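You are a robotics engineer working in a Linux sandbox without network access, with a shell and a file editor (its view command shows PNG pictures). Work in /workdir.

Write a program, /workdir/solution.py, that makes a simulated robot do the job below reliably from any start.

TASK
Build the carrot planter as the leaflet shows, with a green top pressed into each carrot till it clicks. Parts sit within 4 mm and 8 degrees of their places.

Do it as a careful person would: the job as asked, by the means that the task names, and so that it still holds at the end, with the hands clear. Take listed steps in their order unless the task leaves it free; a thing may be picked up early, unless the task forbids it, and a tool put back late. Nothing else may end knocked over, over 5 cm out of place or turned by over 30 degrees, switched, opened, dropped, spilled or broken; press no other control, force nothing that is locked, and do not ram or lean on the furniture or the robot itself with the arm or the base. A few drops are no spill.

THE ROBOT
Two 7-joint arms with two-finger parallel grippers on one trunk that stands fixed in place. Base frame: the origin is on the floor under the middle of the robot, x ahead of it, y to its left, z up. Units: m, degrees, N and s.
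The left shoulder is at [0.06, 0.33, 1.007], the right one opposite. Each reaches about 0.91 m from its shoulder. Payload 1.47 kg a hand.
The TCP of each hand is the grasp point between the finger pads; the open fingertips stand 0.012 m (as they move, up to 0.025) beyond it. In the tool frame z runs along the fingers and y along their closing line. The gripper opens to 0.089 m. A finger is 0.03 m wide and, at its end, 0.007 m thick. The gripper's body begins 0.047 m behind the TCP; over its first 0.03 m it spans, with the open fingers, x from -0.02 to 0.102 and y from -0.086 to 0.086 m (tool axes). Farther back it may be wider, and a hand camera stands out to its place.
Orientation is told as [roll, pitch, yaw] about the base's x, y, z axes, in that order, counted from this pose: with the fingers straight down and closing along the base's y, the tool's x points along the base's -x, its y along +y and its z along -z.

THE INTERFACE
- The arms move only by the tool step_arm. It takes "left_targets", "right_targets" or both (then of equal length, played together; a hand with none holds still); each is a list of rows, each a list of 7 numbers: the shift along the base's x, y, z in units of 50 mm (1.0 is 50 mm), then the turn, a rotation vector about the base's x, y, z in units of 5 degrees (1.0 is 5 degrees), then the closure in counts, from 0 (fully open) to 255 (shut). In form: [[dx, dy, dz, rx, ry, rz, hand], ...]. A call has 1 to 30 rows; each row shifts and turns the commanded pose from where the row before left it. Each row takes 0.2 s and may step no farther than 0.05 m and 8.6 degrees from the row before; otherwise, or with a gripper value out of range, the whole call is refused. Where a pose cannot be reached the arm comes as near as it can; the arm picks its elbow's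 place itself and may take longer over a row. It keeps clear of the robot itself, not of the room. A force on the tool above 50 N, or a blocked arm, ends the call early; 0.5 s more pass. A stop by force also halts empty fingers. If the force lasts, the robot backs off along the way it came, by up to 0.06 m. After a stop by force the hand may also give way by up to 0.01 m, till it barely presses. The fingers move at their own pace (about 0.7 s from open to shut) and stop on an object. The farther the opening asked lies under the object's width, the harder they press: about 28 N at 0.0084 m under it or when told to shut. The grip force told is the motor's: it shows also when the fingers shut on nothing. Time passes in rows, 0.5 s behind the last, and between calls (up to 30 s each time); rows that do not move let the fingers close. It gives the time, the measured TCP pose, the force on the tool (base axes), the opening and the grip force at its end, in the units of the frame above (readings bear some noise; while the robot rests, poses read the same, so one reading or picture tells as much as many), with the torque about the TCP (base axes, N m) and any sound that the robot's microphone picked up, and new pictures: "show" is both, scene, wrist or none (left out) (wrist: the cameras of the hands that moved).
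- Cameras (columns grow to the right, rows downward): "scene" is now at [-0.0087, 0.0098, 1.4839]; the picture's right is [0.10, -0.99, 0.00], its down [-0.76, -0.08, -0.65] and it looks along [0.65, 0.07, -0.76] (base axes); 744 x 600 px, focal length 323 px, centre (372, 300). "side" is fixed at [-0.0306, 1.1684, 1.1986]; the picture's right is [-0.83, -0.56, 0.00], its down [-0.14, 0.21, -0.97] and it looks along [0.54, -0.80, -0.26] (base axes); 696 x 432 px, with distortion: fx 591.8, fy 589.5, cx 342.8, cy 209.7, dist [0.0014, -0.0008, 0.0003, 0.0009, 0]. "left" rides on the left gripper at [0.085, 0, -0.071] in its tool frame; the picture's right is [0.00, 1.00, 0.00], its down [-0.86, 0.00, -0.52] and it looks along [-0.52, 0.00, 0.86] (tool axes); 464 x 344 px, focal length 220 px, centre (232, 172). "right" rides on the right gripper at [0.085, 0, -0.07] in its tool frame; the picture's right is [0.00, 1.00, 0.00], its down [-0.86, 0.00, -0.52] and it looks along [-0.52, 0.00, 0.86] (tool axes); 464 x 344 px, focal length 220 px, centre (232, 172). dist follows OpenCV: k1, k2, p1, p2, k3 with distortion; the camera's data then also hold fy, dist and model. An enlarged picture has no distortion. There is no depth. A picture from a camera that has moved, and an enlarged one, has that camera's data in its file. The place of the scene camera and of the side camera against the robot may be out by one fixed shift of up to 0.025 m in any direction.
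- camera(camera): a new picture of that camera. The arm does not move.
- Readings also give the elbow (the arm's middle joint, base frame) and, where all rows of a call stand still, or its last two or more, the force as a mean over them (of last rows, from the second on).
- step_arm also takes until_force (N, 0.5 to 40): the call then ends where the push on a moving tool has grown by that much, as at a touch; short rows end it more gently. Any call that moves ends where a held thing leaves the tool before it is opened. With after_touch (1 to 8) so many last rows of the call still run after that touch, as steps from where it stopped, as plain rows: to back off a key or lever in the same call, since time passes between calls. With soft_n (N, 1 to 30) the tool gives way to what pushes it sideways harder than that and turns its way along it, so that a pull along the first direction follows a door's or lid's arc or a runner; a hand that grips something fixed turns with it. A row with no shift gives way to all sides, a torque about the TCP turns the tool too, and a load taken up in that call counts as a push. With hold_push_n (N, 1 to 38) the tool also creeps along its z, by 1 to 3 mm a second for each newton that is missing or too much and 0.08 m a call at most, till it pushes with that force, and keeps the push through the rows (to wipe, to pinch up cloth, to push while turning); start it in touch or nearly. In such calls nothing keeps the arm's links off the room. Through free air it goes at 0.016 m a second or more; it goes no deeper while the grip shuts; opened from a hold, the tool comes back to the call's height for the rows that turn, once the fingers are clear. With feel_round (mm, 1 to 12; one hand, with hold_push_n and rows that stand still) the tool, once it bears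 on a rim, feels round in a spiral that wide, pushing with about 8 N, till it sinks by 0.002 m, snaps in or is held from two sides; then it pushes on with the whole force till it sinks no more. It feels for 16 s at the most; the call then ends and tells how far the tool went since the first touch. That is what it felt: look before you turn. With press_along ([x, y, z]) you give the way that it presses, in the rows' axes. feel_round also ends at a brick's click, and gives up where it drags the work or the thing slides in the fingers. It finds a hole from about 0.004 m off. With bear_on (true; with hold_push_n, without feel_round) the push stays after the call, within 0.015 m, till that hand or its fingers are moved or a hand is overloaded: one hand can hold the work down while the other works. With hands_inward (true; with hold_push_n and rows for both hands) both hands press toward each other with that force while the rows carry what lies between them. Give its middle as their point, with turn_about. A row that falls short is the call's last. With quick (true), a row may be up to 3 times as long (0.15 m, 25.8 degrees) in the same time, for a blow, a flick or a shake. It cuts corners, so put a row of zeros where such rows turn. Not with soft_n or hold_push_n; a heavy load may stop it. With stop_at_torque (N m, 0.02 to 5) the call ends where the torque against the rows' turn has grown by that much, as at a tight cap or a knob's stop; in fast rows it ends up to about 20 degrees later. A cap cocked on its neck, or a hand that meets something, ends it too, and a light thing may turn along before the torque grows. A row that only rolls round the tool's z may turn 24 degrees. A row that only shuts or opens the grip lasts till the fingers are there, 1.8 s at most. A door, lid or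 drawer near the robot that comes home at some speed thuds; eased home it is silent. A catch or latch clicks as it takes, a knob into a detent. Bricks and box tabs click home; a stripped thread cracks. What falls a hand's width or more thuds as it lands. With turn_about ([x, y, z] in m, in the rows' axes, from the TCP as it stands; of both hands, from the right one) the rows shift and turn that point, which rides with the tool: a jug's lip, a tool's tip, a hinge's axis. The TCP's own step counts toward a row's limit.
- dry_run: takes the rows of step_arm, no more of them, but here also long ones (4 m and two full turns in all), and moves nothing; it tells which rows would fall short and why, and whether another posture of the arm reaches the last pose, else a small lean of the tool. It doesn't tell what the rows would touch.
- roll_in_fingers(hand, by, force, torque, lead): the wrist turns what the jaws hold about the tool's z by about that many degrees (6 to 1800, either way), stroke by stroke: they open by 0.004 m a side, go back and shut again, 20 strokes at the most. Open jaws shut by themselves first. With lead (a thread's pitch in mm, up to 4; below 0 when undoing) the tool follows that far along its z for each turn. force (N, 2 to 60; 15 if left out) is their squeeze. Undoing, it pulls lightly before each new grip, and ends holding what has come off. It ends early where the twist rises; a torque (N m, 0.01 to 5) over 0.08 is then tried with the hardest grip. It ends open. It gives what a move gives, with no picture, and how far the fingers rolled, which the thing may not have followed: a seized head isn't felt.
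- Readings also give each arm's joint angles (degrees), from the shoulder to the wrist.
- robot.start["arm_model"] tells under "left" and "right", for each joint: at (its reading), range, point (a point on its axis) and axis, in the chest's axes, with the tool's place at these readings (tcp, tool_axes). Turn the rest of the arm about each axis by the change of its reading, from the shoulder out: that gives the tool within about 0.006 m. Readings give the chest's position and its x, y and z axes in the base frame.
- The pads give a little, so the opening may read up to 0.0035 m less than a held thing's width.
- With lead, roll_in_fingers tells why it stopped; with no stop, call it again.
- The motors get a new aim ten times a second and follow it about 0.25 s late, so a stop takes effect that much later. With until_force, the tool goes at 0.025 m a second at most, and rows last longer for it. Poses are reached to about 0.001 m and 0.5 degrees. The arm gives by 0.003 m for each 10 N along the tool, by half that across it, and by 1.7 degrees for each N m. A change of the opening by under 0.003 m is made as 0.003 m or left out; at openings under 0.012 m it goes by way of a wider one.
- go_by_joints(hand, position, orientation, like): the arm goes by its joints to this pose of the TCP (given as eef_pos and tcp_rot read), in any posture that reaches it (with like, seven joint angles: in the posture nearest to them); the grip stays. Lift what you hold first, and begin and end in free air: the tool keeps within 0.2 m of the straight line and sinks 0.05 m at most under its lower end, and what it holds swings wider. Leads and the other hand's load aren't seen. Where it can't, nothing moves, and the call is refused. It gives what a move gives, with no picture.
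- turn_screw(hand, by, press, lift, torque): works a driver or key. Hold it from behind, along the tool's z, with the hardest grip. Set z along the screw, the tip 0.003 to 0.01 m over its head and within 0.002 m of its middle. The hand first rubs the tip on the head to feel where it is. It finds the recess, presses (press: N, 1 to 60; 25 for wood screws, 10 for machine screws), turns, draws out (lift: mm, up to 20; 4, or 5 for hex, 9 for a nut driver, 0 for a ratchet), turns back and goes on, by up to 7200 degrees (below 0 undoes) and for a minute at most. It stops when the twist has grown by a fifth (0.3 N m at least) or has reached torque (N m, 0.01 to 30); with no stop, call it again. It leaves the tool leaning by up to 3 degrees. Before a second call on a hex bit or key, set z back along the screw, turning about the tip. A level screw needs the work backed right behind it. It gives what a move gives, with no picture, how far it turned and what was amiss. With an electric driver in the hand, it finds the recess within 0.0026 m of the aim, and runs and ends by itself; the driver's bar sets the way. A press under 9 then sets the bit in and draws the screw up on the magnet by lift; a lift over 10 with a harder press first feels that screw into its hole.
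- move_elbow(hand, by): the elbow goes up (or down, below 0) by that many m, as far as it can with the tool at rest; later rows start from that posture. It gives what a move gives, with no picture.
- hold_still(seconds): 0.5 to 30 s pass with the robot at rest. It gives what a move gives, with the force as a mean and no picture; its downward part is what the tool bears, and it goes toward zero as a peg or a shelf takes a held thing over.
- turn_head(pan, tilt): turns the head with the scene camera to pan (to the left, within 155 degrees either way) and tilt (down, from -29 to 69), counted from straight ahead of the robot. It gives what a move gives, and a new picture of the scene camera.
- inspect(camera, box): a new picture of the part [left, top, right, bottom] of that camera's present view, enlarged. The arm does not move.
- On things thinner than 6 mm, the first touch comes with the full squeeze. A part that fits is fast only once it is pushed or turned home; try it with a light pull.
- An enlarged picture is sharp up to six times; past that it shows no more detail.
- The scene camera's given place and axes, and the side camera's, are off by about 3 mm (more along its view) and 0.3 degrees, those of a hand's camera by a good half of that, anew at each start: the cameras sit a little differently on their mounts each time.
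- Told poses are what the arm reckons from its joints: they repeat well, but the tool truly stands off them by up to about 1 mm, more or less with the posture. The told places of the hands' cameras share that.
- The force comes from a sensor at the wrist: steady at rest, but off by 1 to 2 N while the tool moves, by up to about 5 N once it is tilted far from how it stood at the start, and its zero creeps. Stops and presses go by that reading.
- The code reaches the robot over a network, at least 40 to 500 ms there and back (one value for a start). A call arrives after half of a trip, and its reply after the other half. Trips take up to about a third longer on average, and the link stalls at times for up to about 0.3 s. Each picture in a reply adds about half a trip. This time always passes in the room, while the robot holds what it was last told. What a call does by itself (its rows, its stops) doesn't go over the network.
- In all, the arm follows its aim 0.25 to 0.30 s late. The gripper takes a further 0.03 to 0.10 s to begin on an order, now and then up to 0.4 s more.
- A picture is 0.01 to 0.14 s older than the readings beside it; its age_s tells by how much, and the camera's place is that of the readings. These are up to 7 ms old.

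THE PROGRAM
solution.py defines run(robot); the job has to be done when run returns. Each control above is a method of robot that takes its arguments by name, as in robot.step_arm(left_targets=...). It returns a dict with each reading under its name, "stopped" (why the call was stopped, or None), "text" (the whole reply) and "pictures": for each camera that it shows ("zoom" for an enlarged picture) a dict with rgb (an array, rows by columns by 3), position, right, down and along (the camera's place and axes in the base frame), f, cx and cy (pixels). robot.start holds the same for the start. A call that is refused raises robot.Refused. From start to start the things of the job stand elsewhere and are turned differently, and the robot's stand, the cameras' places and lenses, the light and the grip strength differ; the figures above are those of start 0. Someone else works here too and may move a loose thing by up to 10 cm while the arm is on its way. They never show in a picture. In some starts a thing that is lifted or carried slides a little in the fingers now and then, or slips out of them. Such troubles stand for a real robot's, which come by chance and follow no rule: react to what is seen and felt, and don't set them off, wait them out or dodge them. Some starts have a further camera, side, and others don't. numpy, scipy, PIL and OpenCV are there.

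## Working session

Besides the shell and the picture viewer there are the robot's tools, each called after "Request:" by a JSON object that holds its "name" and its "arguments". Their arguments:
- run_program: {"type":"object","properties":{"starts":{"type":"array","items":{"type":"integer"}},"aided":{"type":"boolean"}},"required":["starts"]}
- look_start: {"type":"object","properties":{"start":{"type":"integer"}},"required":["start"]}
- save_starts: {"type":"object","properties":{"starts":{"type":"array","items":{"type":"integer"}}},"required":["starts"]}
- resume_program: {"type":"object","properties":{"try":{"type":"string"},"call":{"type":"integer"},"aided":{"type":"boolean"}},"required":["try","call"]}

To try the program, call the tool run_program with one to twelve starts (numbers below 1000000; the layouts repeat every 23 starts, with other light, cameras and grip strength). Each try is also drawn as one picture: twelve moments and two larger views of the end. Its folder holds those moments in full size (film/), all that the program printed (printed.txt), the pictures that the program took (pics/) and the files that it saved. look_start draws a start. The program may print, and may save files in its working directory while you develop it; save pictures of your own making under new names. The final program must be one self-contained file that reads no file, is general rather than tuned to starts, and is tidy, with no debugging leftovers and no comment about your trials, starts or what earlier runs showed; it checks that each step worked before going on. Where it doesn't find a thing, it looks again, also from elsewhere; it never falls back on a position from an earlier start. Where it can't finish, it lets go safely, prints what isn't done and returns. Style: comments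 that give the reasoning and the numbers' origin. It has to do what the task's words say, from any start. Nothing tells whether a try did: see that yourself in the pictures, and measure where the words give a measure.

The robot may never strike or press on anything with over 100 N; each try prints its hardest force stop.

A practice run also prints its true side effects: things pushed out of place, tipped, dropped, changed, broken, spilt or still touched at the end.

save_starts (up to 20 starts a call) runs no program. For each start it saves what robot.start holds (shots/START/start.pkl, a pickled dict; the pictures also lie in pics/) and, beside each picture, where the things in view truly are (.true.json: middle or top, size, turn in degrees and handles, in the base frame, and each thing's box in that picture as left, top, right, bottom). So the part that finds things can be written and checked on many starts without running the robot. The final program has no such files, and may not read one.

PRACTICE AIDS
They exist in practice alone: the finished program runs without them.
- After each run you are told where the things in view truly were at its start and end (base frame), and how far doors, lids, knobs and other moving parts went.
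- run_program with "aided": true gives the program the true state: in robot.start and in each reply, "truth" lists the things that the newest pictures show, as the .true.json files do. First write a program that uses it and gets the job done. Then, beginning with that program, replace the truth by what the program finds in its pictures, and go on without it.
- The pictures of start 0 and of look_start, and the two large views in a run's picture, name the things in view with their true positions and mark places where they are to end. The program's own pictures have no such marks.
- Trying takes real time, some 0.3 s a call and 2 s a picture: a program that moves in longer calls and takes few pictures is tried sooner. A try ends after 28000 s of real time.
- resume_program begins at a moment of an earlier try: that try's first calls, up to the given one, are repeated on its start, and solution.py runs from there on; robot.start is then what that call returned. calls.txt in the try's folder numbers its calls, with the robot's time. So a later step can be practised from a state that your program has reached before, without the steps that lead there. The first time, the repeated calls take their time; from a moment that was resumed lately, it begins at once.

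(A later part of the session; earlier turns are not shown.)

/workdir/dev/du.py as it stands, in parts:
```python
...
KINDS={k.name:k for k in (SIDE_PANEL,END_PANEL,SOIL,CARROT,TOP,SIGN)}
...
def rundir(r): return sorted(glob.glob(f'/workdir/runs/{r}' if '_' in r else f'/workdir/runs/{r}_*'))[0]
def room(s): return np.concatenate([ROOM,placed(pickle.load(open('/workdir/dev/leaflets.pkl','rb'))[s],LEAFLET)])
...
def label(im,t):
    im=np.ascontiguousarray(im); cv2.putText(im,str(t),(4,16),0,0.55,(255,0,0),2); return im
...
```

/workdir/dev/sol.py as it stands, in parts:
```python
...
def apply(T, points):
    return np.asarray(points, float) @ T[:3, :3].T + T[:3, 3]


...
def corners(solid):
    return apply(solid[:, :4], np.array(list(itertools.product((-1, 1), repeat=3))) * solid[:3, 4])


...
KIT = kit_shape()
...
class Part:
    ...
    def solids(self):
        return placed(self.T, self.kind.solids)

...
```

```bash
cd /workdir && cat src/70_job.py; cat show.sh; cat dev/calls.py; cat dev/du.py; cat dev/c9.py
```

```text
# ----------------------------------------------------------------------------------------------------------
# Taking a part and putting it in
# ----------------------------------------------------------------------------------------------------------

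# The wrist's force reading errs by up to 2 N in motion, so this is the lightest touch that can be told.
TOUCH = 2.5
# Holes and grooves catch a part from about 1 mm off. Where the pictures miss twice, spots around are tried.
AROUND = np.vstack([np.zeros((2, 3)), circle(0, 0, 1.2, 0, 6)[[0, 3, 1, 4, 2, 5]], circle(0, 0, 2.2, 0, 6)[:, [1, 0, 2]]])


def settle(rig, hand, T):
    if not rig.glide(hand, T, 5, until_force=8):
        raise Setback(f"the {hand} hand met something")


def take(rig, move):
    """Grasps and lifts the part. Returns False, with nothing touched, if a closer look calls for another grasp."""
    part, hand, pinch = move.part, move.hand, move.pinch
    rig.make_room(hand, np.vstack(move.chains))
    rig.jaws(hand, pinch.width + 2 * pinch.play)
    rig.travel(hand, move.chains[0][0])
    if not recognise(rig, part, (hand, "scene"), spread((2, 2, 0.5), (1, 1, 4)), part.T):
        raise Setback(f"the {part.kind.name} is not where it was")
    lying = levelled(part) @ move.turn
    # The grasp may shift a little on the pads if the hand has more room so.
    shifts = np.array(list(itertools.product((0, -1.5, 1.5), (0, -0.8, 0.8), (0, -1))))
    tools = lying @ move.grasp @ pose(shifts)
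    costs = tightness(tools, pinch.width, pinch.play, rig.scenery(part)) + 0.7 * np.abs(shifts).sum(1)
    if costs.min() == np.inf:
        return False
    tool = tools[costs.argmin()]
    settle(rig, hand, backed(tool, 30))
    settle(rig, hand, backed(tool, 22))
    rig.glide(hand, tool, 1.6, until_force=TOUCH)
    say("short by", (inv(tool) @ rig.tool(hand))[:3, 3].round(1), rig.force(hand).round(1))
    if difference(rig.tool(hand), tool)[0] > 2.5:
        raise Setback(f"the fingers met something on their way to the {part.kind.name}")
    rig.jaws(hand, 0)
    # The pads give by up to 3.5 mm. In a rough pinch the part turns until it lies firm.
    if not (4 if pinch.rough else pinch.width - 4.5) < rig.opening(hand) < pinch.width + 4 + 8 * pinch.rough:
        raise Setback(f"the jaws shut to {rig.opening(hand):.0f} mm on the {part.kind.name}")
    rig.held[hand], rig.snapped = (part, inv(tool) @ lying), False
    say("gripped", rig.opening(hand), pinch.width, rig.force(hand).round(1))
    if not rig.glide(hand, raised(tool, LIFT), 5, until_force=20):
        raise Setback(f"the {part.kind.name} is stuck")
    if gaps(part.solids, KIT.solids) < 3:
        rig.lower(hand, -30, 5, until_force=20)
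    return True


def measure(rig, move, slack):
    """Finds how the part sits in the hand, if it has shifted by about `slack`; else by searching more widely.

    It may slide along the pads and turn about their closing line. Flat faces can't rock between them.
    """
    part, hand = move.part, move.hand
    views = look_at(rig, (hand, OTHER[hand], "scene"), apply(part.T, part.kind.points))
    R, pivot, results = np.kron(np.eye(2), rig.tool(hand)[:3, :3]), apply(part.T, move.pinch.spot), []
    for size in (slack, 3 * slack, 7):
        rock = 0.15 if move.pinch.flat else size
        prior = R @ spread((size, 0.5, size), (rock, 2.5 * size, rock)) @ R.T
        results.append(fit(part.kind, part.T, views, rig.scenery(part), prior, pivot))
        if results[-1][2] > 0.65:
            break
    T, _, share = max(results, key=lambda result: result[2])
    note(f"in hand {len(views)}v {len(results)}", part, T, share)
    if share < 0.4:
        raise Setback(f"the {part.kind.name} can't be made out in the hand")
    part.T, rig.held[hand] = T, (part, inv(rig.tool(hand)) @ T)
    if part.kind is TOP:
        # A carrot stands loosely, so its hole is measured in the same views.
        T, _, share = fit(CARROT, raised(move.place, -90), views, rig.scenery(), spread((1, 1, 0.5), 0.6))
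        say("   crown", apply(T, 100 * EZ).round(1), share)
        if share > 0.5:
            move.goal = pose(apply(T, 100 * EZ) - 10 * EZ, move.goal[:3, :3])


def enter(rig, move, offset):
    """Lowers the part into its place by feel. Returns False if it meets something on the way."""
    part, hand, entry = move.part, move.hand, HANDLING[move.part.kind].entry
    goal, seat = pose(offset) @ move.goal, rig.held[hand][1]
    heights = part.kind.corners @ goal[2, :3]
    foot = part.kind.corners[heights < heights.min() + 0.5]

    def height():
        return (part.T - goal)[2] @ np.append(foot.mean(0), 1)

    rig.trim(hand, raised(goal, entry + 2) @ inv(seat), apply(seat, foot))
    unloaded = rig.force(hand)[2]
    free = rig.lower(hand, height() - entry + 4.5, 0.6, until_force=TOUCH)
    say("ENTER", free, offset[:2].round(1), height() - entry, rig.force(hand)[2] - unloaded)
    if not free or rig.force(hand)[2] > unloaded + 1.2:
        return False
    # If the hand goes all the way down, it aims a little deeper, in order to feel the bottom.
    for force in (4, 8):
        if height() < move.slide + 6 or rig.glide(hand, raised(goal, move.slide + 4) @ inv(seat), 3, until_force=force):
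            rig.glide(hand, raised(goal, move.slide or -3) @ inv(seat), 0.8, until_force=force)
        say("down", height(), move.slide, rig.force(hand).round(1))
        if height() < move.slide + 3.5:
            return True
    return False


def let_go(rig, hand, release):
    """Opens each finger by `release` and draws the hand back."""
    rig.held.clear()
    rig.jaws(hand, rig.opening(hand) + 1 + 2 * release)
    settle(rig, hand, backed(rig.aim(hand), APPROACH))


def put(rig, move):
    """Carries the part to its place and lowers it in, while the free hand watches from the side."""
    part, hand, handling = move.part, move.hand, HANDLING[move.part.kind]
    rig.travel(hand, move.chains[1][2])
    # The hand's own camera tells least about what lies square to the closing line.
    closing, mouth = rig.tool(hand)[:3, 1], move.place[:3, 3] + handling.entry * EZ
    say("observer", rig.aim_camera(OTHER[hand], mouth + np.outer((3, HOVER), EZ), 260,
                   lambda outward: 6 * (1 - np.abs(outward @ closing)), (part,)))
    measure(rig, move, 2.5)
    snapshot(rig)
    for offset in AROUND:
        for _ in range(3):
            if np.max(difference(inv(rig.held[hand][1]), move.grasp)) > 2.5:
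                adapt(rig, move)
                say("adapted", move.slide)
            above = raised(pose(offset) @ move.goal, handling.entry + 3)
            if difference(above, part.T)[1] > 20:
                rig.lower(hand, -10, 5)
                rig.travel(hand, move.chains[1][2])
            rig.glide(hand, above @ inv(rig.held[hand][1]), 4, until_force=4)
            measure(rig, move, 0.8)
            if np.max(difference(above, part.T)) < 2.5:
                break
        if enter(rig, move, offset):
            break
        rig.lower(hand, part.middle[2] - apply(above, part.kind.middle)[2], 5)
    else:
        raise Setback(f"the {part.kind.name} doesn't go in")
    let_go(rig, hand, handling.release)
    part.T = move.goal
    if recognise(rig, part, (hand, OTHER[hand], "scene"), spread(2, 2), move.goal):
        part.place = filled_place(part)
    if part.place is None:
        raise Setback(f"the {part.kind.name} isn't seen in its place")


def set_down(rig, hand, tool, release):
    """Lowers the hand toward a pose until the part touches, and lets go."""
    if rig.glide(hand, raised(tool, 12), 5, until_force=4):
        rig.glide(hand, tool, 1.6, until_force=TOUCH)
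    let_go(rig, hand, release)


def lay(rig, move):
    """Puts the part down on a free spot and looks how it has come to lie."""
    part, hand = move.part, move.hand
    rig.travel(hand, move.chains[1][2])
    set_down(rig, hand, raised(move.goal @ move.grasp, move.slide), 4)
    part.T = search(part.kind, look_at(rig, (hand, "scene"), apply(move.goal, part.kind.points)), rig.others(part), move.goal)
    if part.T is None:
        raise Setback(f"the {part.kind.name} isn't seen where it was laid")
    note("laid", part, part.T, 1)


def press(rig, top):
    """Takes a top by its faces, which turns it into line, and pushes on its collar with the fingertips."""
    # The jaws must close across the planter, so the hand can only lean along it.
    R = rot(EX, np.arange(-40, 41, 10))[:, None] @ np.array([axes(-EZ, side * EY) for side in (-1, 1)])
    tools, obstacles = backed(top.place @ pose(15.5 * EZ, R.reshape(-1, 3, 3)), fingertip(8)), rig.scenery(top)
    costs, options = tightness(tools, 8, 17, obstacles) + tightness(tools, 8, 0, obstacles), []
    for hand, i in itertools.product(HANDS, np.flatnonzero(costs < np.inf)):
        chain, cost = way_cost(rig, hand, tools[i], 10, 42, obstacles, rig.joints(hand))
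        options.append((costs[i] + cost + top.tries * RANDOM.random(), hand, tools[i], chain))
    cost, hand, tool, chain = min(options, key=lambda option: option[0], default=(np.inf,) * 4)
    if cost == np.inf:
        raise Setback("no hand can press the top")
    say("press", hand, cost, angle(tool[:3, 2], -EZ))
    rig.make_room(hand, chain)
    rig.jaws(hand, 42)
    rig.travel(hand, chain[0])
    settle(rig, hand, tool)
    rig.jaws(hand, 0)
    if not 4 < rig.opening(hand) < 11:
        top.place = None
        raise Setback(f"the jaws shut to {rig.opening(hand):.0f} mm on the top")
    # The arm is springy, so the push grows by a few newtons a step, to beyond the 35 N that a push fit may need.
    # It also bends sideways under the load, which is evened out by giving way to the sideways force.
    unloaded, push = rig.force(hand), np.zeros(3)
    for _ in range(25):
        if rig.snapped or push[2] > 39:
            top.clicked = True
            break
        rig.glide(hand, pose([*(0.3 * push[:2]), -2.5]) @ rig.aim(hand), 1.3)
        push = rig.force(hand) - unloaded
        say("push", rig.opening(hand), (rig.tool(hand) - tool)[:3, 3].round(1), push.round(1))
    rig.glide(hand, pose(np.append(tool[:2, 3], rig.tool(hand)[2, 3]), tool[:3, :3]), 3)
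    let_go(rig, hand, 4)
    if not (recognise(rig, top, (hand, OTHER[hand], "scene"), spread(1.5, 2), top.place) and filled_place(top) is top.place):
        top.place, top.clicked = None, False
    if not top.clicked:
        raise Setback("the top hasn't clicked home")


# ----------------------------------------------------------------------------------------------------------
# The job
# ----------------------------------------------------------------------------------------------------------

def withdraw(rig, hand):
    """Brings a hand out into free air: upward if it holds a part, else opened and the way that has most room."""
    if hand in rig.held:
        for _ in range(5):
            if gaps(rig.held[hand][0].solids, rig.scenery(rig.held[hand][0])) < 12:
                rig.lower(hand, -20, 5, until_force=20)
        return
    if rig.closure[hand] == 255:
        rig.jaws(hand, rig.opening(hand) + 7)
    tool, solids = rig.tool(hand), hand_solids(rig.opening(hand))
    if gaps(placed(tool, solids), rig.scenery()) < 15:
        ways = np.array([np.linspace(tool, end, 6) for end in (backed(tool, APPROACH), raised(tool, APPROACH))])
        rig.glide(hand, ways[gaps(placed(ways, solids), rig.scenery(), 1).sum(1).argmax(), -1], 5, until_force=15)


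def free_hands(rig, move):
    """After a setback: a part that is still held goes back to where it was taken from."""
    for hand in HANDS:
        withdraw(rig, hand)
    if rig.held:
        rig.travel(move.hand, move.chains[0][2])
        set_down(rig, move.hand, rig.frames(move.hand, move.chains[0][1])[4], move.pinch.play)


def open_places(rig):
    """The places still to be filled, in the leaflet's order; of one kind, the farthest from the shoulders first."""
    shoulders = apply(rig.calibration.base, list(SHOULDER.values()))
    return [(kind, place) for kind, places in PLACES.items()
            for place in sorted(places, key=lambda place: -np.linalg.norm(shoulders - place[:3, 3], axis=1).min())
            if not any(part.place is place for part in rig.parts)]


def loose_tops(rig):
    return [part for part in rig.parts if part.kind is TOP and part.place is not None and not part.clicked]


def build(rig, unsure=True):
    """Does one step after the other. After any setback it frees the hands and looks at everything afresh."""
    move, setbacks = None, 0
    for _ in range(90):
        try:
            if unsure:
                free_hands(rig, move)
                if setbacks > 16:
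                    return
                take_stock(rig, min(setbacks / 3, 1))
                unsure = False
            snapshot(rig)
            for top in loose_tops(rig):
                top.tries += 1
                press(rig, top)
                snapshot(rig)
            if not open_places(rig):
                return
            kind, place = open_places(rig)[0]
            move = choose(rig, kind, place)
            if not move:
                raise Setback(f"no {kind.name} is seen that can be taken")
            move.place = place
            print(len(LOG), "ASIDE" * move.aside, desc(move), rig.readings["t"])
            move.part.tries += 1
            if take(rig, move):
                (lay if move.aside else put)(rig, move)
                move.part.tries -= 1
        except Setback as setback:
            print(f"Setback: {setback}")
            unsure, setbacks = True, setbacks + 1


def run(robot):
    rig = Rig(robot, [Part(kind, pose(SLOTS[kind][i]) if kind in SLOTS else None)
                      for kind, places in PLACES.items() for i in range(len(places))])
    try:
        if find_kit(rig):
            build(rig)
            for hand in HANDS:
                rig.rest(hand)
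    except Setback as setback:
        print(f"Setback: {setback}")
    undone = [f"a {kind.name} to put in" for kind, _ in open_places(rig)] + ["a top to press home"] * len(loose_tops(rig))
    print("Not done: " + ", ".join(undone) if undone else "The planter is built.")
#!/bin/sh
# show.sh RUN [grep -E pattern to keep]
grep -v '^ *$' /workdir/runs/$1*/printed.txt | grep -E "${2:-.}" | sed 's/  */ /g; s/\[ /[/g' | cut -c1-150
from du import *
L,D=pickle.load(open(rundir(sys.argv[1])+'/log.pkl','rb'))[:2]
B=D[-1]['base']
a,b=int(sys.argv[2]),int(sys.argv[3])
prev=None
for i,(c,kw,r,dt) in enumerate(L,1):
    if 'left_eef_pos' not in r:
        if a<=i<=b and len(sys.argv)>4: print(i,c,kw,f'{dt:.1f}')
        continue
    if a<=i<=b:
        h=kw.get('hand') or ('left' if 'left_targets' in kw else 'right')
        def tool(r): return B@pose(1000*np.array(r[h+'_eef_pos']),Rotation.from_euler('xyz',r[h+'_tcp_rot'],degrees=True).as_matrix()@FINGERS_DOWN)
        T=tool(r);P=tool(prev or r)
        o=f"{i} {c[:4]} {h[0]} t{r['t']:.1f} at {T[:3,3].round(1)}"
        if c=='step_arm':
            rows=np.array(kw[h+'_targets']);s=rows.sum(0)
            o+=f" n{len(rows)} ask {(B[:3,:3]@s[:3]*50).round(1)} {(B[:3,:3]@s[3:6]*5).round(1)} got {(T[:3,3]-P[:3,3]).round(1)} {Rotation.from_matrix(T[:3,:3]@P[:3,:3].T).as_rotvec(degrees=True).round(1)} "+' '.join(f'{k[:5]}={v}' for k,v in kw.items() if 'targets' not in k and k!='press_along')
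        elif c=='go_by_joints': o+=f" q {np.array(r[h+'_joint angles']).round()} dq {np.abs(np.array(r[h+'_joint angles'])-kw['like']).max():.1f}"
        o+=f" F{(B[:3,:3]@r[h+'_ft_force']).round(1)} o{1000*r[h+'_opening']:.1f}"+(' STOP' if r['stopped'] else '')
        print(' '.join(o.split()))
    prev=r
import pickle,glob,time,json,sys
from util import loadpic,montage,truth
from sol import *
np.set_printoptions(precision=2,suppress=True,linewidth=170)
def robot_solids(B,r):
    S=[]
    for h in HANDS:
        F=B@link_frames(h,np.array(r[h+'_joint angles']))
        S+=[placed(T,s) for T,s in zip(F,LINKS[h]+[hand_solids(r[h+'_opening']*1000)])]
    return np.concatenate(S)
def start_views(s):
    st=pickle.load(open(f'/workdir/shots/{s}/start.pkl','rb')); c=Calibration()
    mk=lambda n:View(st['pictures'][n],c.camera_pose(n,st['pictures'][n]),robot_solids(c.base,st))
    K,sc=find_mat(mk('scene')); c.base=inv(K)@c.base; V={};sh=[sc]
    for n in c.CAMERAS:
        V[n]=mk(n); sh.append(c.register(n,V[n],KIT.solids,True,spread(7,0.6) if n=='scene' else None))
    return c,V,np.array(sh)
def overlay(view,items,solids=KIT.solids,s=1):
    im=cv2.resize(np.clip(view.rgb,0,255).astype(np.uint8),None,fx=s,fy=s,interpolation=cv2.INTER_CUBIC)
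    for shape,T in items:
        for u,v in view.project(expected_edges(view,shape,T,solids)[0])[0]*s: im[int(v):int(v)+1+(s>1),int(u):int(u)+1+(s>1)]=(255,0,255) if shape is not KIT else (0,255,255)
    return im
def cal_views():
    from util import calpics
    G,K=calpics(); K=K.copy(); K[:3,3]*=1000; V={}
    names=pickle.load(open('/workdir/dev/groups7.pkl','rb'))
    for g,ns in zip(G,names):
        for p,n in zip(g,ns):
            T=pose(1000*p['position'],axes(p['along'],p['right']))
            i=int(n.split('/')[-1][:3])
            V[i]=View(p,T,placed(T@inv(CAMERA_ON_HAND),hand_solids(88.8)) if i<115 else ROOM[:0])
    return V,inv(K)
KINDS={k.name:k for k in (SIDE_PANEL,END_PANEL,SOIL,CARROT,TOP,SIGN)}
NAMES={'carrot top':TOP,'long side panel':SIDE_PANEL,'short end panel':END_PANEL,'soil board':SOIL,'garden sign':SIGN,'wooden carrot':CARROT}
def rundir(r): return sorted(glob.glob(f'/workdir/runs/{r}' if '_' in r else f'/workdir/runs/{r}_*'))[0]
def room(s): return np.concatenate([ROOM,placed(pickle.load(open('/workdir/dev/leaflets.pkl','rb'))[s],LEAFLET)])
def load_run(r):
    L,D=pickle.load(open(rundir(r)+'/log.pkl','rb'))
    fs=sorted([f for f in glob.glob(rundir(r)+'/pics/*.png') if '/000_' not in f],key=lambda f:int(f.split('/')[-1].split('_')[0]))
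    ns=[i+1 for i,l in enumerate(L) if l[0] in('turn_head','camera','inspect')]
    for d in D:
        if 'picture' not in d: d['file']=fs[ns.index(d['n'])]
        if int(r[:3])<18: d['robot_solids']=np.concatenate([d['robot_solids'],room(int(rundir(r).split('start')[1])%23)])
    return L,D
def run_view(d):
    p=d.get('picture') or loadpic(d['file'])
    if isinstance(p['rgb'],bytes): p=dict(p,rgb=cv2.imdecode(np.frombuffer(p['rgb'],np.uint8),1)[...,::-1])
    v=View(p,d['T'],d['robot_solids'],d['balance']); v.d=d; return v
def label(im,t):
    im=np.ascontiguousarray(im); cv2.putText(im,str(t),(4,16),0,0.55,(255,0,0),2); return im
def small(v,items=(),w=464):
    return label(cv2.resize(overlay(v,items),(w,w*3//4),interpolation=cv2.INTER_AREA),v.d['n'])
import types
def state(run,n):
    S=pickle.load(open(rundir(run)+'/states.pkl','rb'));s=S[n];parts=[]
    for d in s['parts']:
        parts.append(Part(KINDS[d['kind']],None));vars(parts[-1]).update(dict(d,kind=KINDS[d['kind']]))
    L=pickle.load(open(rundir(run)+'/log.pkl','rb'))[0]
    r=[l[2] for l in L[:n] if 'left_eef_pos' in l[2]] or [l[2] for l in L[::-1] if 'left_eef_pos' in l[2]]
    rig=Rig(types.SimpleNamespace(start=dict(r[-1],pictures=S['lenses'])),parts)
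    rig.room=s['room'] if 'room' in s else room(2);vars(rig.calibration).update(s['cal']);rig.held={h:(parts[i],seat) for h,(i,seat) in s['held'].items()}
    return rig
from du import *
import types
LAY=pickle.load(open('layouts.pkl','rb'))
def fake(B,parts):
    st={'pictures':{}}
    for h in HANDS: st[h+'_joint angles']=np.append(REST,0);st[h+'_opening']=.088;st[h+'_tcp_rot']=[0,0,0];st[h+'_eef_pos']=[0,0,0]
    P=[]
    for n,T in parts: P.append(Part(KINDS[n],None));P[-1].T=T.copy()
    rig=Rig(types.SimpleNamespace(start=st),P);rig.calibration.base=B;return rig
def desc(m):
    pk=m.part.T@m.turn@m.grasp; pt=m.goal@m.grasp; pad=apply(inv(m.grasp),m.pinch.spot)
    return f"{m.hand[0]} w{m.pinch.width:.0f} d{fingertip(m.pinch.width)-pad[2]:.1f} o{pad[0]:.0f} tilt {angle(pk[:3,2],-EZ):.0f}>{angle(pt[:3,2],-EZ):.0f} az{np.degrees(np.arctan2(pt[1,2],pt[0,2])):.0f} slide {m.slide:.0f} cost {m.cost:.1f}"
def go(rig,verbose=True):
    for kind,places in PLACES.items():
        for place in places:
            if SKIP and kind not in (TOP,SIGN):
                p=[p for p in rig.parts if p.kind is kind and p.place is None][0];p.T=p.place=place;continue
            for tries in range(4):
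                t0=time.time()
                m=choose(rig,kind,place)
                if not m: print('   FAIL',kind.name,place[:3,3],[p.middle.round() for p in rig.parts if p.kind is kind and p.place is None]); return
                if verbose or m.cost>17 or m.aside: print('  ','ASIDE'*m.aside,m.part.kind.name,m.part.middle.round(),m.goal[:2,3].round() if m.aside else '',desc(m),f'{time.time()-t0:.1f}s',flush=True)
                m.part.T=m.goal; rig.readings[m.hand+'_joint angles']=m.chains[1][0]
                if not m.aside: m.part.T=m.part.place=place; break
            else: print('   LOOP'); return
SKIP='s' in sys.argv[1]
if __name__=='__main__':
    for s in map(int,sys.argv[2:]):
        print('layout',s,inv(LAY[s][0])[:2,3].round()); go(fake(*LAY[s]),'v' in sys.argv[1])
```

```bash
cd /workdir && ./show.sh 020 | head -120; cd dev; python calls.py 020 404 456
```

```text
 [386] press left 2.1 0.0
 [393] push 8.0 [0.8 -0.3 -0.4] [-0.1 0.2 2.8]
 [394] push 8.0 [0.5 -0.6 -0.4] [0. 0.2 5.2]
 [395] push 8.0 [1.5 -0.2 -0.6] [-0.4 0. 8.6]
 [396] push 8.0 [1.3 -0.8 -0.7] [-0.4 0. 10.9]
 [397] push 8.0 [2.4 -0.9 -0.9] [-0.4 -0.1 14.1]
 TEXT 398 ['heard: snap']
 [398] push 8.0 [2.1 -1.1 -1.7] [-1.2 0.3 16.3]
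 [404] seen 41/97 top [0.1 103.1 98.4] tilt 0.3 share 0.98 moved [0. -0.3 -1.5] [-0.1 -0. -0.5] err [-0.33 0.26 -0.19] 0
404 ASIDE top [-144. -327. 6.] r w53 d3.5 o11 tilt 5>3 az-4 slide 0 cost 12.0 658.8
 [408] seen 93/97 top [-135.2 -298.5 7.8] tilt 93.4 share 0.79 moved [-0.1 0.2 -0. ] [-0.2 -0.5 -0.1] err [-0.48 -0.1 -0.72] 93
 [411] short by [0.5 0.4 0.3] [0. 0. 0.]
 [412] gripped 36.1 52.85 [-1.2 -3.5 4.2]
Setback: the top is stuck
 TEXT 433 ['heard: thud']
444 ASIDE top [-9. -348. 6.] r w53 d2.0 o6 tilt 7>9 az99 slide 0 cost 16.8 724.7
 [448] seen 82/84 top [-17.5 -376.9 7.5] tilt 93.4 share 0.97 moved [0.5 -0.2 0. ] [0.2 0.7 0.9] err [-2.61 0.36 -0.76] 93
 [451] short by [-0.6 -0. -8.8] [1.9 0.6 -0.6]
Setback: the fingers met something on their way to the top
477 ASIDE top [-74. -124. 11.] l w53 d3.5 o-6 tilt 20>62 az-34 slide 5 cost 18.6 783.4
 [482] seen 83/83 top [-54.4 -102. 4.4] tilt 77.3 share 0.94 moved [-0.1 0.1 -0. ] [0.6 -0.5 0.3] err [-1.59 -0.35 -0.07] 77
 [485] short by [0.5 -0.7 0.1] [-0.2 -0.3 -0.4]
 [486] gripped 38.0 52.85 [-0.9 0.8 4.3]
 [495] laid top [-157.5 -192.9 6. ] tilt 92.9 share 1.00 moved [0. 0. 0.] [0. 0. 0.] err [-1.29 0.56 -1.63] 93
495 top [-187. -199. 4.] l w32 d3.5 o0 tilt 5>90 az-0 slide 0 cost 14.7 823.4
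 [499] seen 88/88 top [-156.7 -193.1 6. ] tilt 93.3 share 0.88 moved [0.9 -0.2 0.1] [0.2 -0.4 0.2] err [-0.4 0.21 -1.77] 93
 [502] short by [-0.2 1. -0. ] [-0.3 0.1 0.3]
 [503] gripped 31.5 32 [-0.4 0.3 1.1]
 [507] observer True
 [510] in hand 3v 1 top [-0.6 -62.7 135.5] tilt 1.8 share 0.83 moved [-1.5 1.6 -0.1] [1.6 -0.9 -0.5] err [-0.34 0.89 -0.55] 2
 [510] crown [1.3 -63.4 108.1] 0.6
 [514] in hand 3v 1 top [0.5 -63.7 110.4] tilt 0.2 share 0.77 moved [-0.4 0.2 -0.5] [-0.1 0.5 -0.1] err [-0.66 0.79 -0.6 ] 1
 [514] crown [1. -63.2 107.9] 0.54
 [516] ENTER True [0. 0.] -3.87 -0.3
 [518] down 0.75 0.0 [0.4 -0.7 0.9]
 [523] seen 27/105 top [1.2 -63.9 98.4] tilt 0.3 share 0.92 moved [0.2 -0.7 0.5] [-0.2 0.3 -0.4] err [-1.03 -0.25 -0.61] 0
 [523] press left 3.56 10.0
 [530] push 8.0 [0.9 -0.1 -0.2] [-0.1 0.4 2.8]
 [531] push 8.0 [0.9 -0.3 -0.4] [0.1 0.4 4.7]
 [532] push 8.0 [1.7 -0.2 -0.4] [0. 0.5 7.3]
 [533] push 8.0 [1.9 -0.2 -0.5] [-0.4 0.8 10. ]
 [534] push 8.0 [2.3 -0.3 -0.4] [-0.7 0.5 12.4]
 TEXT 535 ['heard: snap']
 [535] push 8.0 [2.3 0.4 -1.6] [-0.7 1.2 15. ]
 [541] seen 44/94 top [1.2 -64.1 98.2] tilt 0.3 share 0.90 moved [0.1 -0.2 -0.2] [0.5 -0.1 179.7] err [-1.02 0.34 0.16] 0
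541 ASIDE top [-9. -348. 5.] r w53 d2.0 o11 tilt 17>19 az177 slide 0 cost 18.3 897.4
 [545] seen 82/89 top [-17.3 -376.9 7.1] tilt 93.0 share 0.90 moved [-0.1 0.3 0.6] [-0.3 0.4 0.4] err [-2.03 0.49 -0.64] 93
 [548] short by [0.3 0.2 0.3] [-0.6 0.4 0.3]
 [549] gripped 36.9 52.85 [3.5 2.2 1.1]
REFUSED 550 the top has left the fingers 0
Setback: the top has left the fingers
576 ASIDE top [120. -354. -3.] r w32 d3.5 o-11 tilt 49>47 az-76 slide 0 cost 16.3 956.5
 [582] seen 83/84 top [94.6 -369.4 -2. ] tilt 91.6 share 0.92 moved [0.7 0.1 0.4] [-0.8 0.5 -0.1] err [-0.49 -0.34 -0.99] 93
 [585] short by [-0.5 0. 0.1] [-0.9 0.6 0.2]
 [586] gripped 31.5 32 [-0.4 0.7 0.2]
 [596] laid top [-203.9 -273.2 7.6] tilt 93.0 share 1.00 moved [0. 0. 0.] [0. 0. 0.] err [-1.61 -0.21 -0.09] 93
596 top [-196. -302. 6.] r w32 d2.0 o0 tilt 3>90 az-15 slide 0 cost 13.4 1001.5
 [601] seen 96/96 top [-204.1 -273.1 7.6] tilt 93.4 share 0.85 moved [-0.2 0.1 0. ] [0.3 0.1 0.1] err [-1.76 -0.14 -0.23] 93
 [604] short by [0.6 -0. 0.5] [-0.5 0.3 0.5]
 [605] gripped 31.5 32 [-0.5 0.2 0.6]
 [610] observer True
 [613] in hand 3v 3 top [0.6 -21.2 134.1] tilt 1.6 share 0.64 moved [0.4 1.1 -1.8] [1.5 0.8 -3.2] err [0.6 0.47 -1.82] 2
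 [613] crown [0.2 -21.1 107.9] 0.62
 [613] adapted 0.0
 [617] in hand 3v 3 top [0.2 -21. 110.6] tilt 1.4 share 0.64 moved [-0.7 -0. -0.7] [0.1 1.3 -1.4] err [0.46 0.33 -2.38] 1
 [617] crown [-0.1 -21.1 107.9] 0.53
 [619] ENTER True [0. 0.] -4.45 -0.0
 [620] down -0.96 0.0 [-0.6 0.5 3. ]
 [625] seen 24/115 top [1.2 -22.2 98.6] tilt 0.4 share 0.79 moved [1.3 -1. 0.8] [-0.3 -0.2 4.3] err [-0.38 -0.52 -0.3 ] 1
 [625] press left 2.3 10.0
 [633] push 8.0 [0.3 0. -0.4] [-0.1 0.3 2.3]
 [634] push 8.0 [1.5 0.3 -0.7] [-0.3 0.7 5.6]
 [635] push 8.0 [1.6 0.2 -0.8] [-0.4 0.5 7.8]
 [636] push 8.0 [1.7 -0.1 -0.9] [-0.7 0.4 9.8]
 [637] push 8.0 [2.6 -0.3 -1.3] [-0.4 0.3 12.8]
 [638] push 8.0 [2.6 -0.4 -1.5] [-0.3 0.1 15. ]
 TEXT 639 ['heard: snap']
 [639] push 8.0 [2.2 0.1 -2.1] [-0.6 1. 16.2]
 [644] seen 25/59 top [0.8 -22.7 98.3] tilt 0.1 share 0.96 moved [-0.4 -0.5 -0.3] [0.3 -0.4 -169.8] err [-0.55 -0.23 0.4 ] 0
644 ASIDE top [15. -320. 5.] r w53 d2.0 o-11 tilt 51>49 az-56 slide 0 cost 26.0 1075.1
 [649] seen 78/78 top [-11.2 -306.5 5.2] tilt 90.5 share 0.82 moved [0.8 1. 0.3] [-0.1 0.7 -1.3] err [-1.1 -0.12 -1.16] 93
 [652] short by [0.5 0.1 0.3] [-0.4 0.5 0.1]
 [653] gripped 44.8 52.85 [-0.6 0.5 0.7]
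 [664] laid top [-180. -292.9 6.5] tilt 92.8 share 1.00 moved [0. 0. 0.] [0. 0. 0.] err [-0.93 0.5 -1.08] 93
664 top [-194. -320. 5.] r w32 d3.5 o0 tilt 4>90 az0 slide 0 cost 21.8 1115.9
 [670] seen 95/99 top [-180.4 -294. 7. ] tilt 92.8 share 0.68 moved [-0.4 -1.1 0.6] [0.1 0.1 -0.4] err [-1.57 -0.5 -0.55] 93
 [673] short by [0.1 0.5 0. ] [-0.7 0.5 0.3]
 [674] gripped 31.5 32 [-0.9 0.5 0.3]
 [679] observer True
 [682] in hand 3v 1 top [-0.7 21. 135.3] tilt 1.7 share 0.71 moved [-0.9 1.4 -0.7] [1.7 0.6 0.8] err [-1.22 0.53 0.42] 2
 [682] crown [0. 20. 108.] 0.0
 [686] in hand 3v 3 top [-0.1 20.4 111.1] tilt 0.5 share 0.55 moved [-0.4 0.6 0.3] [0.4 0.4 -0.3] err [-0.81 0.48 0.17] 0
 [686] crown [0. 20. 108.] 0.0
 [688] ENTER True [0. 0.] -5.05 -0.1
 [689] down 1.89 0.0 [-0.7 0.5 1.1]
 [694] seen 12/114 top [0.6 19.7 99.5] tilt 0.3 share 0.79 moved [0.6 -0.3 1.5] [0.3 0.2 0.3] err [-1.09 1.01 0.63] 0
 [694] press left 1.85 0.0
 [703] push 8.0 [0.2 -0.2 -0.8] [0.2 -0.2 2.8]
 [704] push 8.0 [1.1 -0.5 -0.7] [0.1 0.1 6.2]
 [705] push 8.0 [1.5 -0.2 -0.8] [-0.1 -0.1 8.3]
 [706] push 8.0 [1.6 -0.7 -0.9] [-0.5 -0.3 10.3]
 [707] push 8.0 [2. -1.3 -1.2] [-0.4 0. 13.3]
 [708] push 8.0 [2. -1.4 -1.4] [-0.2 -0.4 15.4]
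 TEXT 709 ['heard: snap']
 [709] push 8.0 [2.3 -1. -1.8] [-1.1 -0.1 17.4]
 [714] seen 25/62 top [-0.1 19.6 98.6] tilt 0.1 share 0.87 moved [-0.6 -0.2 -0.9] [-0.3 -0.3 -0.5] err [-0.95 -0.07 0.75] 0
714 ASIDE sign [45. -290. 64.] r w10 d3.0 o0 tilt 61>30 az-61 slide 5 cost 15.1 1198.3
 [720] seen 54/62 sign [47.2 -289.6 0.3] tilt 1.2 share 0.79 moved [1.8 0.4 0. ] [0.2 -0.4 0.1] err [-0.5 0.55 0.7 ] 0
 [723] short by [0.1 0.6 0.7] [-0.5 0.7 0.3]
 [724] gripped 9.9 10 [-0.5 0.9 0.5]
 [733] laid sign [-147.3 -577.1 -3.7] tilt 90.1 share 1.00 moved [0. 0. 0.] [0. 0. 0.] err [-0.42 0.37 -1.03] 90
733 ASIDE top [97. -281. 1.] r w36 d5.0 o11 tilt 20>33 az92 slide 2 cost 14.7 1236.3
 [737] seen 55/59 top [121.7 -298.8 -3.5] tilt 81.2 share 0.91 moved [0.4 -0.2 -0.3] [-0.7 0.9 -0.2] err [-1.2 0.1 -0.96] 82
 [740] short by [-0.1 -0.1 0.3] [-0.7 0.6 0.3]
 [741] gripped 35.0 35.72 [-0.9 0.5 0.8]
REFUSED 743 go_by_joints was refused: it found no way there; nothing moved [8.3 63.2 12.3 52.1 -18.4 43.4 -153.6] [9.2 36.2 2.2 86.4 15. 54.5 -45.2]
 [752] laid top [-182.6 -272.6 7.6] tilt 93.3 share 1.00 moved [0. 0. 0.] [0. 0. 0.] err [-1.86 -0.04 -0.16] 93
752 ASIDE top [-194. -300. 6.] r w32 d5.0 o-6 tilt 4>3 az14 slide 0 cost 4.4 1271.6
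 [756] seen 91/97 top [-182.3 -273.2 7.5] tilt 93.1 share 0.82 moved [0.2 -0.7 -0.1] [-0.2 -0. -0.5] err [-1.85 -0.62 -0.2 ] 93
 [759] short by [0.2 0.4 -0.2] [-0.5 0.6 0.4]
405 step r t664.2 at [-46.2 -33.8 220.7] n1 ask [0. 0. 0.] [0. 0. 0.] got [0. 0. 0.] [0. 0. 0.] F[ 0.1 -0.2 -0.3] o58.1
406 go_b r t667.0 at [-161.1 -334.3 78.9] q [ -7. 22. 20. 116. -6. 43. 0.] dq 0.2 F[ 0. -0. -0.1] o58.1
409 step r t670.1 at [-160.7 -332.1 53.1] n6 ask [ 0.4 1.7 -24.9] [-0. 0. -0.1] got [ 0.3 2.2 -25.8] [0.1 0.1 0. ] until=8 F[0.2 0.1 0.3] o58.1
410 step r t671.2 at [-160.7 -331.5 45. ] n2 ask [ 0.1 0.5 -8. ] [0. 0. 0.] got [ 0. 0.7 -8.1] [0. 0. 0.] until=8 F[ 0.3 -0.5 0. ] o58.1
411 step r t675.2 at [-159.5 -330.6 23.3] n14 ask [ 0.4 1.3 -22. ] [0. 0. 0.] got [ 1.2 0.8 -21.7] [0. 0. 0.] until=2.5 F[0. 0. 0.] o58.1 STOP
412 step r t676.5 at [-160.1 -332.4 25.7] n1 ask [0. 0. 0.] [0. 0. 0.] got [-0.6 -1.8 2.4] [-0.6 -0.2 0.5] F[-1.2 -3.5 4.2] o36.1
413 step r t678.1 at [-164.1 -330.6 31.4] n10 ask [-0. 0. 50.] [0. 0. 0.] got [-4. 1.8 5.7] [0.2 0.8 0.2] until=20 F[ 0.2 -0. 0.1] o20.1 STOP
414 step l t681.1 at [ -0. 104.2 245. ] n11 ask [ 0.6 0.1 54.8] [-0. 0.1 -0. ] got [ 0.3 0.3 54.4] [0. 0. 0.] until=15 F[-0.3 -0.2 0.2] o17.1
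415 step r t682.7 at [-163.6 -330.6 52.3] n4 ask [-0. 0. 20.] [0. 0. 0.] got [-0. 0. 20.8] [0. 0. 0.] until=20 F[-0.1 0. -0.3] o20.1
416 go_b r t683.7 at [-160.2 -331. 74. ] q [ -6. 22. 20. 115. -7. 42. 1.] dq 1.1 F[ 0. 0.1 -0.1] o20.1
417 step r t686.0 at [-160.8 -330.9 35.4] n8 ask [ 0. -0. -38.] [ 0. -0. -0.] got [ -0.6 0.1 -38.6] [-0. 0.1 -0. ] until=4 F[0.1 0.1 0.2] o20.1
418 step r t687.6 at [-160.1 -330.9 32.2] n8 ask [ 0. -0. -12.] [0. 0. 0.] got [ 0.7 -0. -3.2] [0. 0. 0.] until=2.5 F[ 0.1 -0.1 0.3] o20.1 STOP
419 step r t688.8 at [-160.1 -330.9 32.2] n1 ask [0. 0. 0.] [0. 0. 0.] got [0. 0. 0.] [ 0. -0.1 0. ] F[ 0.1 -0.1 0.3] o25.8
420 step r t691.7 at [-160.8 -333.6 87.4] n11 ask [-1. -3.2 54.9] [ 0. -0. 0.] got [-0.8 -2.7 55.2] [0. 0. 0.] until=8 F[-0. -0.1 -0.3] o25.8
421 go_b r t694.0 at [-420.7 -438.4 585.3] q [ -0. -40. -0. 95. 0. 100. -0.] dq 0.2 F[0.6 0.4 0.2] o25.8
422 step l t695.6 at [ -0. 104.5 245. ] n1 ask [0. 0. 0.] [0. 0. 0.] got [ 0.1 0.4 -0. ] [-0. 0. 0.1] F[-0.3 0.2 -0.2] o88.9
423 go_b l t698.4 at [-159.4 72.7 176.8] q [ 6. -2. 13. 136. -59. 26. 124.] dq 4.5 F[-0.2 -0.4 0.4] o88.9
425 go_b l t701.4 at [ 31.7 292. 175.4] q [-13. 29. 12. 95. -45. 40. 59.] dq 3.3 F[-0.3 0.1 -0. ] o88.9
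427 go_b l t703.9 at [-11.7 441.7 191.3] q [-46. 31. 26. 89. 4. 47. 27.] dq 1.5 F[-0. -0.6 -0.1] o88.9
429 go_b l t706.5 at [-185.2 308.5 196.4] q [-45. -12. 34. 137. 3. 36. 64.] dq 4.1 F[-0. -0.1 -0.1] o88.9
431 go_b l t709.2 at [-383.5 220.8 585.6] q [ -2. -40. 1. 95. 1. 100. 89.] dq 1.8 F[ 0.3 -0.1 -0.1] o88.9
432 step r t710.8 at [-420.4 -438.3 585.3] n1 ask [0. 0. 0.] [0. 0. 0.] got [-0. -0.1 0. ] [0. 0. 0.] F[ 0. 0.1 -0. ] o88.9
433 go_b r t713.4 at [ -79.1 -148.6 188. ] q [-15. 29. 46. 106. -25. 24. -56.] dq 0.9 F[0.2 0.3 0.3] o88.9
435 go_b r t716.6 at [ -28.8 -222.1 189. ] q [ -1. 38. 39. 84. -59. 61. 32.] dq 0.6 F[-0.2 0.2 0.4] o88.9
437 go_b r t719.3 at [ -23.8 -389.9 201.2] q [-15. 25. 23. 96. -1. 40. 53.] dq 0.5 F[-0.1 0.5 0.3] o88.9
439 go_b r t721.9 at [-222.9 -275.3 176.6] q [ -7. -8. 32. 141. -41. 25. 88.] dq 2.8 F[-0.1 0.2 0.1] o88.9
441 go_b r t724.7 at [-420.8 -438.2 586. ] q [ -2. -40. 0. 95. 1. 100. 89.] dq 1.5 F[ 0. 0.4 -0.1] o88.9
445 step r t735.0 at [-420.5 -438.2 585.9] n1 ask [0. 0. 0.] [0. 0. 0.] got [ 0.3 -0. -0.1] [0. 0.1 0. ] F[ 0.1 0.2 -0. ] o58.1
446 go_b r t737.8 at [ -12.8 -345.2 80.3] q [ 35. 48. -34. 81. 29. 51. 159.] dq 0.7 F[-0.1 0. 0.4] o58.1
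449 step r t740.6 at [ -9.3 -345.6 55.6] n5 ask [ 3.8 -0.5 -24.7] [-0. 0. 0.9] got [ 3.6 -0.4 -24.7] [-0. 0. 1.1] until=8 F[-0.2 -0.1 0.6] o58.1
450 step r t741.8 at [ -7.8 -346.2 47.4] n2 ask [ 1.2 -0.2 -7.9] [0. 0. 0.] got [ 1.5 -0.6 -8.2] [0. 0. 0.] until=8 F[-0.2 0. 0.4] o58.1
451 step r t744.7 at [ -5.2 -346.1 34.8] n14 ask [ 3.4 -0.4 -21.7] [0. 0. 0.] got [ 2.6 0.1 -12.6] [ 0. -0. -0.1] until=2.5 F[ 1.9 0.6 -0.6] o57.8 STOP
452 step r t747.9 at [ -13.9 -345.3 90.6] n12 ask [-7.9 1.2 54.4] [-0.1 -0.1 -0. ] got [-8.7 0.7 55.8] [-0. 0. 0.1] until=15 F[0.1 0.3 0.1] o58.1
453 go_b r t750.7 at [-421.3 -438.5 585.8] q [ -2. -40. 0. 95. 1. 100. 89.] dq 1.6 F[-0.1 0.1 0.2] o58.1
454 step l t751.6 at [-383.2 220.7 585.3] n1 ask [0. 0. 0.] [0. 0. 0.] got [0. 0. 0.] [0. 0. 0.] F[-0.2 -0.2 0. ] o88.9
455 go_b l t754.0 at [-156.7 249.1 416.5] q [ 20. -22. -6. 125. -62. 58. 125.] dq 2.0 F[-0.1 -0.1 0.3] o88.9
456 go_b l t756.1 at [-229.7 43.9 144.1] q [ 38. -8. -12. 150. -113. 26. 153.] dq 2.7 F[ 0.1 -0.6 0.2] o88.9
```

```bash
cd /workdir/dev; python - <<'E'
from du import *
L,D=pickle.load(open(rundir('020')+'/log.pkl','rb'))[:2]
for i in (411,412,413,418,451,549,550):
    r=L[i-1][2]
    print(i,r.get('stopped'), r.get('right_opening'), r.get('right_gripper_force'))
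print(L[412][2]['text'])
for i in (412,413,415,416,418,419,420,421):
    th=L[i-1][2].get('truth')
    print(i, type(th), None if not th else [ (t['name'],t['centre'],t.get('tilt')) for t in (th['things'] if isinstance(th,dict) else th) if t['name']=='carrot top'])
E
python calls.py 020 545 553; ls /workdir/runs/020_start2 /workdir/runs/020_start2/film; grep -n "^41[1-3]" /workdir/runs/020_start2/calls.txt | cut -c1-300
```

```text
411 stopped in row 14 (right hand): the force on the tool changed by as much as was asked; the commanded pose now lies on the row's line, as far along as the tool got 0.0581 0.0
412 None 0.0361 23.6
413 stopped in row 4 (right hand): the force on the tool changed by as much as was asked; the commanded pose now lies on the row's line, as far along as the tool got 0.0201 24.4
418 stopped in row 4 (right hand): the force on the tool changed by as much as was asked; the commanded pose now lies on the row's line, as far along as the tool got 0.0201 23.8
451 stopped in row 11 (right hand): the force on the tool changed by as much as was asked; the commanded pose now lies on the row's line, as far along as the tool got 0.0578 0.1
549 None 0.0369 23.8
550 None None None
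t: 678.1
left_eef_pos: [0.7101, 0.235, 0.9388]
left_tcp_rot: [-0.1, 0.0, -87.0]
left_ft_force: [0.0, 0.2, -0.1]
left_moment: [-0.03, 0.0, -0.01]
left_opening: 0.0171
left_gripper_force: 0.0
left_joint angles: [-11.1, 44.8, 34.0, 63.1, -23.7, 78.6, 112.5]
left_elbow: [0.2981, 0.3469, 1.1839]
right_eef_pos: [0.5711, -0.2079, 0.7793]
right_tcp_rot: [-2.9, 1.1, -163.7]
right_ft_force: [0.2, 0.0, 0.1]
right_moment: [0.02, 0.03, 0.02]
right_opening: 0.0201
right_gripper_force: 24.4
right_joint angles: [-5.5, 27.1, 18.7, 116.3, -8.9, 37.3, 2.0]
right_elbow: [0.2391, -0.3301, 1.245]
right joints allow a turn about the tool's z of: [220.0, -210.0]
chest position: [-0.0002, 0.0001, 1.0071]
chest axes: [[1.0, 0.0, 0.0], [0.0, 1.0, 0.0], [0.0, 0.0, 1.0]]
head pan, tilt: [-0.1, 50.0]
stopped in row 4 (right hand): the force on the tool changed by as much as was asked; the commanded pose now lies on the row's line, as far along as the tool got
412 <class 'list'> [('carrot top', [0.828, -0.144, 0.75], 82), ('carrot top', [0.591, -0.198, 0.754], 94), ('carrot top', [0.725, -0.217, 0.754], 93), ('carrot top', [0.71, 0.234, 0.876], 0)]
413 <class 'list'> [('carrot top', [0.831, -0.144, 0.75], 81), ('carrot top', [0.603, -0.201, 0.764], 103), ('carrot top', [0.729, -0.217, 0.754], 93), ('carrot top', [0.711, 0.234, 0.876], 0)]
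415 <class 'list'> [('carrot top', [0.831, -0.144, 0.75], 81), ('carrot top', [0.603, -0.201, 0.784], 103), ('carrot top', [0.729, -0.217, 0.754], 93), ('carrot top', [0.711, 0.234, 0.876], 0)]
416 <class 'list'> [('carrot top', [0.831, -0.144, 0.75], 81), ('carrot top', [0.607, -0.202, 0.806], 103), ('carrot top', [0.729, -0.217, 0.754], 93), ('carrot top', [0.711, 0.234, 0.876], 0)]
418 <class 'list'> [('carrot top', [0.831, -0.144, 0.75], 81), ('carrot top', [0.607, -0.201, 0.765], 103), ('carrot top', [0.729, -0.217, 0.754], 93), ('carrot top', [0.711, 0.234, 0.876], 0)]
419 <class 'list'> [('carrot top', [0.831, -0.144, 0.75], 81), ('carrot top', [0.608, -0.204, 0.765], 104), ('carrot top', [0.729, -0.217, 0.754], 93), ('carrot top', [0.711, 0.234, 0.876], 0)]
420 <class 'list'> [('carrot top', [0.831, -0.144, 0.75], 81), ('carrot top', [0.607, -0.207, 0.82], 104), ('carrot top', [0.729, -0.217, 0.754], 93), ('carrot top', [0.711, 0.234, 0.876], 0)]
421 <class 'list'> [('carrot top', [0.831, -0.144, 0.75], 81), ('carrot top', [0.356, -0.336, 1.332], 126), ('carrot top', [0.729, -0.217, 0.754], 93), ('carrot top', [0.711, 0.234, 0.876], 0)]
546 step r t907.5 at [ -11.9 -346.7 56.8] n5 ask [ 7.8 1.6 -23.3] [-0.4 0.1 0.4] got [ 8. 1.9 -22.8] [-0. 0. 0.6] until=8 F[-0.1 0.1 0.4] o58.1
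547 step r t908.7 at [ -9.5 -347.1 48.8] n2 ask [ 2.5 0.3 -7.6] [0. 0. 0.] got [ 2.4 -0.4 -8. ] [0. 0. 0.] until=8 F[-0.4 0.4 0.4] o58.1
548 step r t912.3 at [ -3.1 -345.9 27.6] n14 ask [ 7.1 0.8 -20.8] [0. 0. 0.] got [ 6.5 1.2 -21.2] [0. 0. 0.] until=2.5 F[-0.6 0.4 0.3] o58.1
549 step r t914.2 at [ -0.9 -344.3 30. ] n1 ask [0. 0. 0.] [0. 0. 0.] got [2.2 1.6 2.4] [-0.1 -0. 0.4] F[3.5 2.2 1.1] o36.9
551 step l t920.2 at [ -0.7 -41.1 243.6] n12 ask [-0.2 9.7 54.1] [-0. -0. -0.] got [-0.5 9.2 53.7] [0. 0. 0.] until=15 F[-0.1 0.1 0.3] o17.1
552 step r t921.4 at [ -2.7 -346.3 72.2] n1 ask [0. 0. 0.] [0. 0. 0.] got [0. 0. 0.] [0. 0. 0.] F[-0.3 0.5 0.4] o6.1
553 go_b r t924.0 at [-420.5 -438.2 585.2] q [ -2. -40. 0. 95. 1. 100. 89.] dq 1.6 F[-0.5 0.4 0.1] o6.1
/workdir/runs/020_start2:
calls.txt
film
film.png
log.pkl
pics
printed.txt
solution.py
states.pkl

/workdir/runs/020_start2/film:
00_634s.png
01_704s.png
02_742s.png
03_826s.png
04_870s.png
05_965s.png
06_1019s.png
07_1134s.png
08_1195s.png
09_1326s.png
10_1396s.png
11_1541s.png
411:411 675.2 s step_arm
412:412 676.5 s step_arm
413:413 678.1 s step_arm
```

```bash
cd /workdir/dev; cat c18.py; cat > c23.py <<'E'
from du import *
LAY=pickle.load(open('layouts.pkl','rb'))
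def draw(parts,rm,s,x0=-260,x1=200,y0=-600,y1=0,k=0.8):
    im=np.full((int((x1-x0)*k),int((y1-y0)*k),3),255,np.uint8)
    P=lambda p:np.int32(np.column_stack([(y1-p[:,1])*k,(x1-p[:,0])*k])*16)
    for S,c in [(KIT.solids[1:2],(220,225,235)),(KIT.solids[2:],(200,170,120)),(rm[-2:-1],(180,180,180))]:
        for b in S: cv2.fillConvexPoly(im,cv2.convexHull(P(corners(b))),c,16,4)
    for n,T in parts:
        c={'top':(0,150,0),'carrot':(255,120,0),'sign':(0,0,0)}.get(n,(120,120,255))
        for pc in KINDS[n].pieces: cv2.fillConvexPoly(im,cv2.convexHull(P(apply(T,pc))),c,16,4)
    return label(im,s)
if __name__=='__main__':
    ims=[draw(LAY[s][1],room(s),s,k=0.62) for s in range(12)]
    cv2.imwrite('/tmp/m.png',np.vstack([np.hstack(ims[i:i+4]) for i in range(0,12,4)])[...,::-1])
E
python c23.py
```

```text
from c9 import *
import sol
s=int(sys.argv[2]);rig=fake(*LAY[s])
for kind,places in PLACES.items():
    if kind not in (TOP,SIGN):
        for p,pl in zip([p for p in rig.parts if p.kind is kind],places): p.T=p.place=pl
rig.parts=[p for p in rig.parts if p.kind is not SIGN]
for p in rig.parts:
    if p.kind is TOP and np.linalg.norm(p.middle[:2]-eval(sys.argv[3]))<60:
        print(p.middle,p.T[2,:3]);ob=rig.scenery(p)
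        for pin in HANDLING[TOP].pinches:
            c=tightness((levelled(p)@np.array(TOP.same))[:,None,None]@pin.grasps,pin.width,pin.play,ob).min(2)
            st=stretch('right',inv(rig.calibration.base)@(levelled(p)@np.array(TOP.same))[:,None]@pin.grasps[:,0])
            print(round(pin.width),' '.join(f'{i}/{j}:{c[i,j]:.0f}({st[i,j]:.0f})' for i,j in zip(*np.nonzero(c<99))))
```

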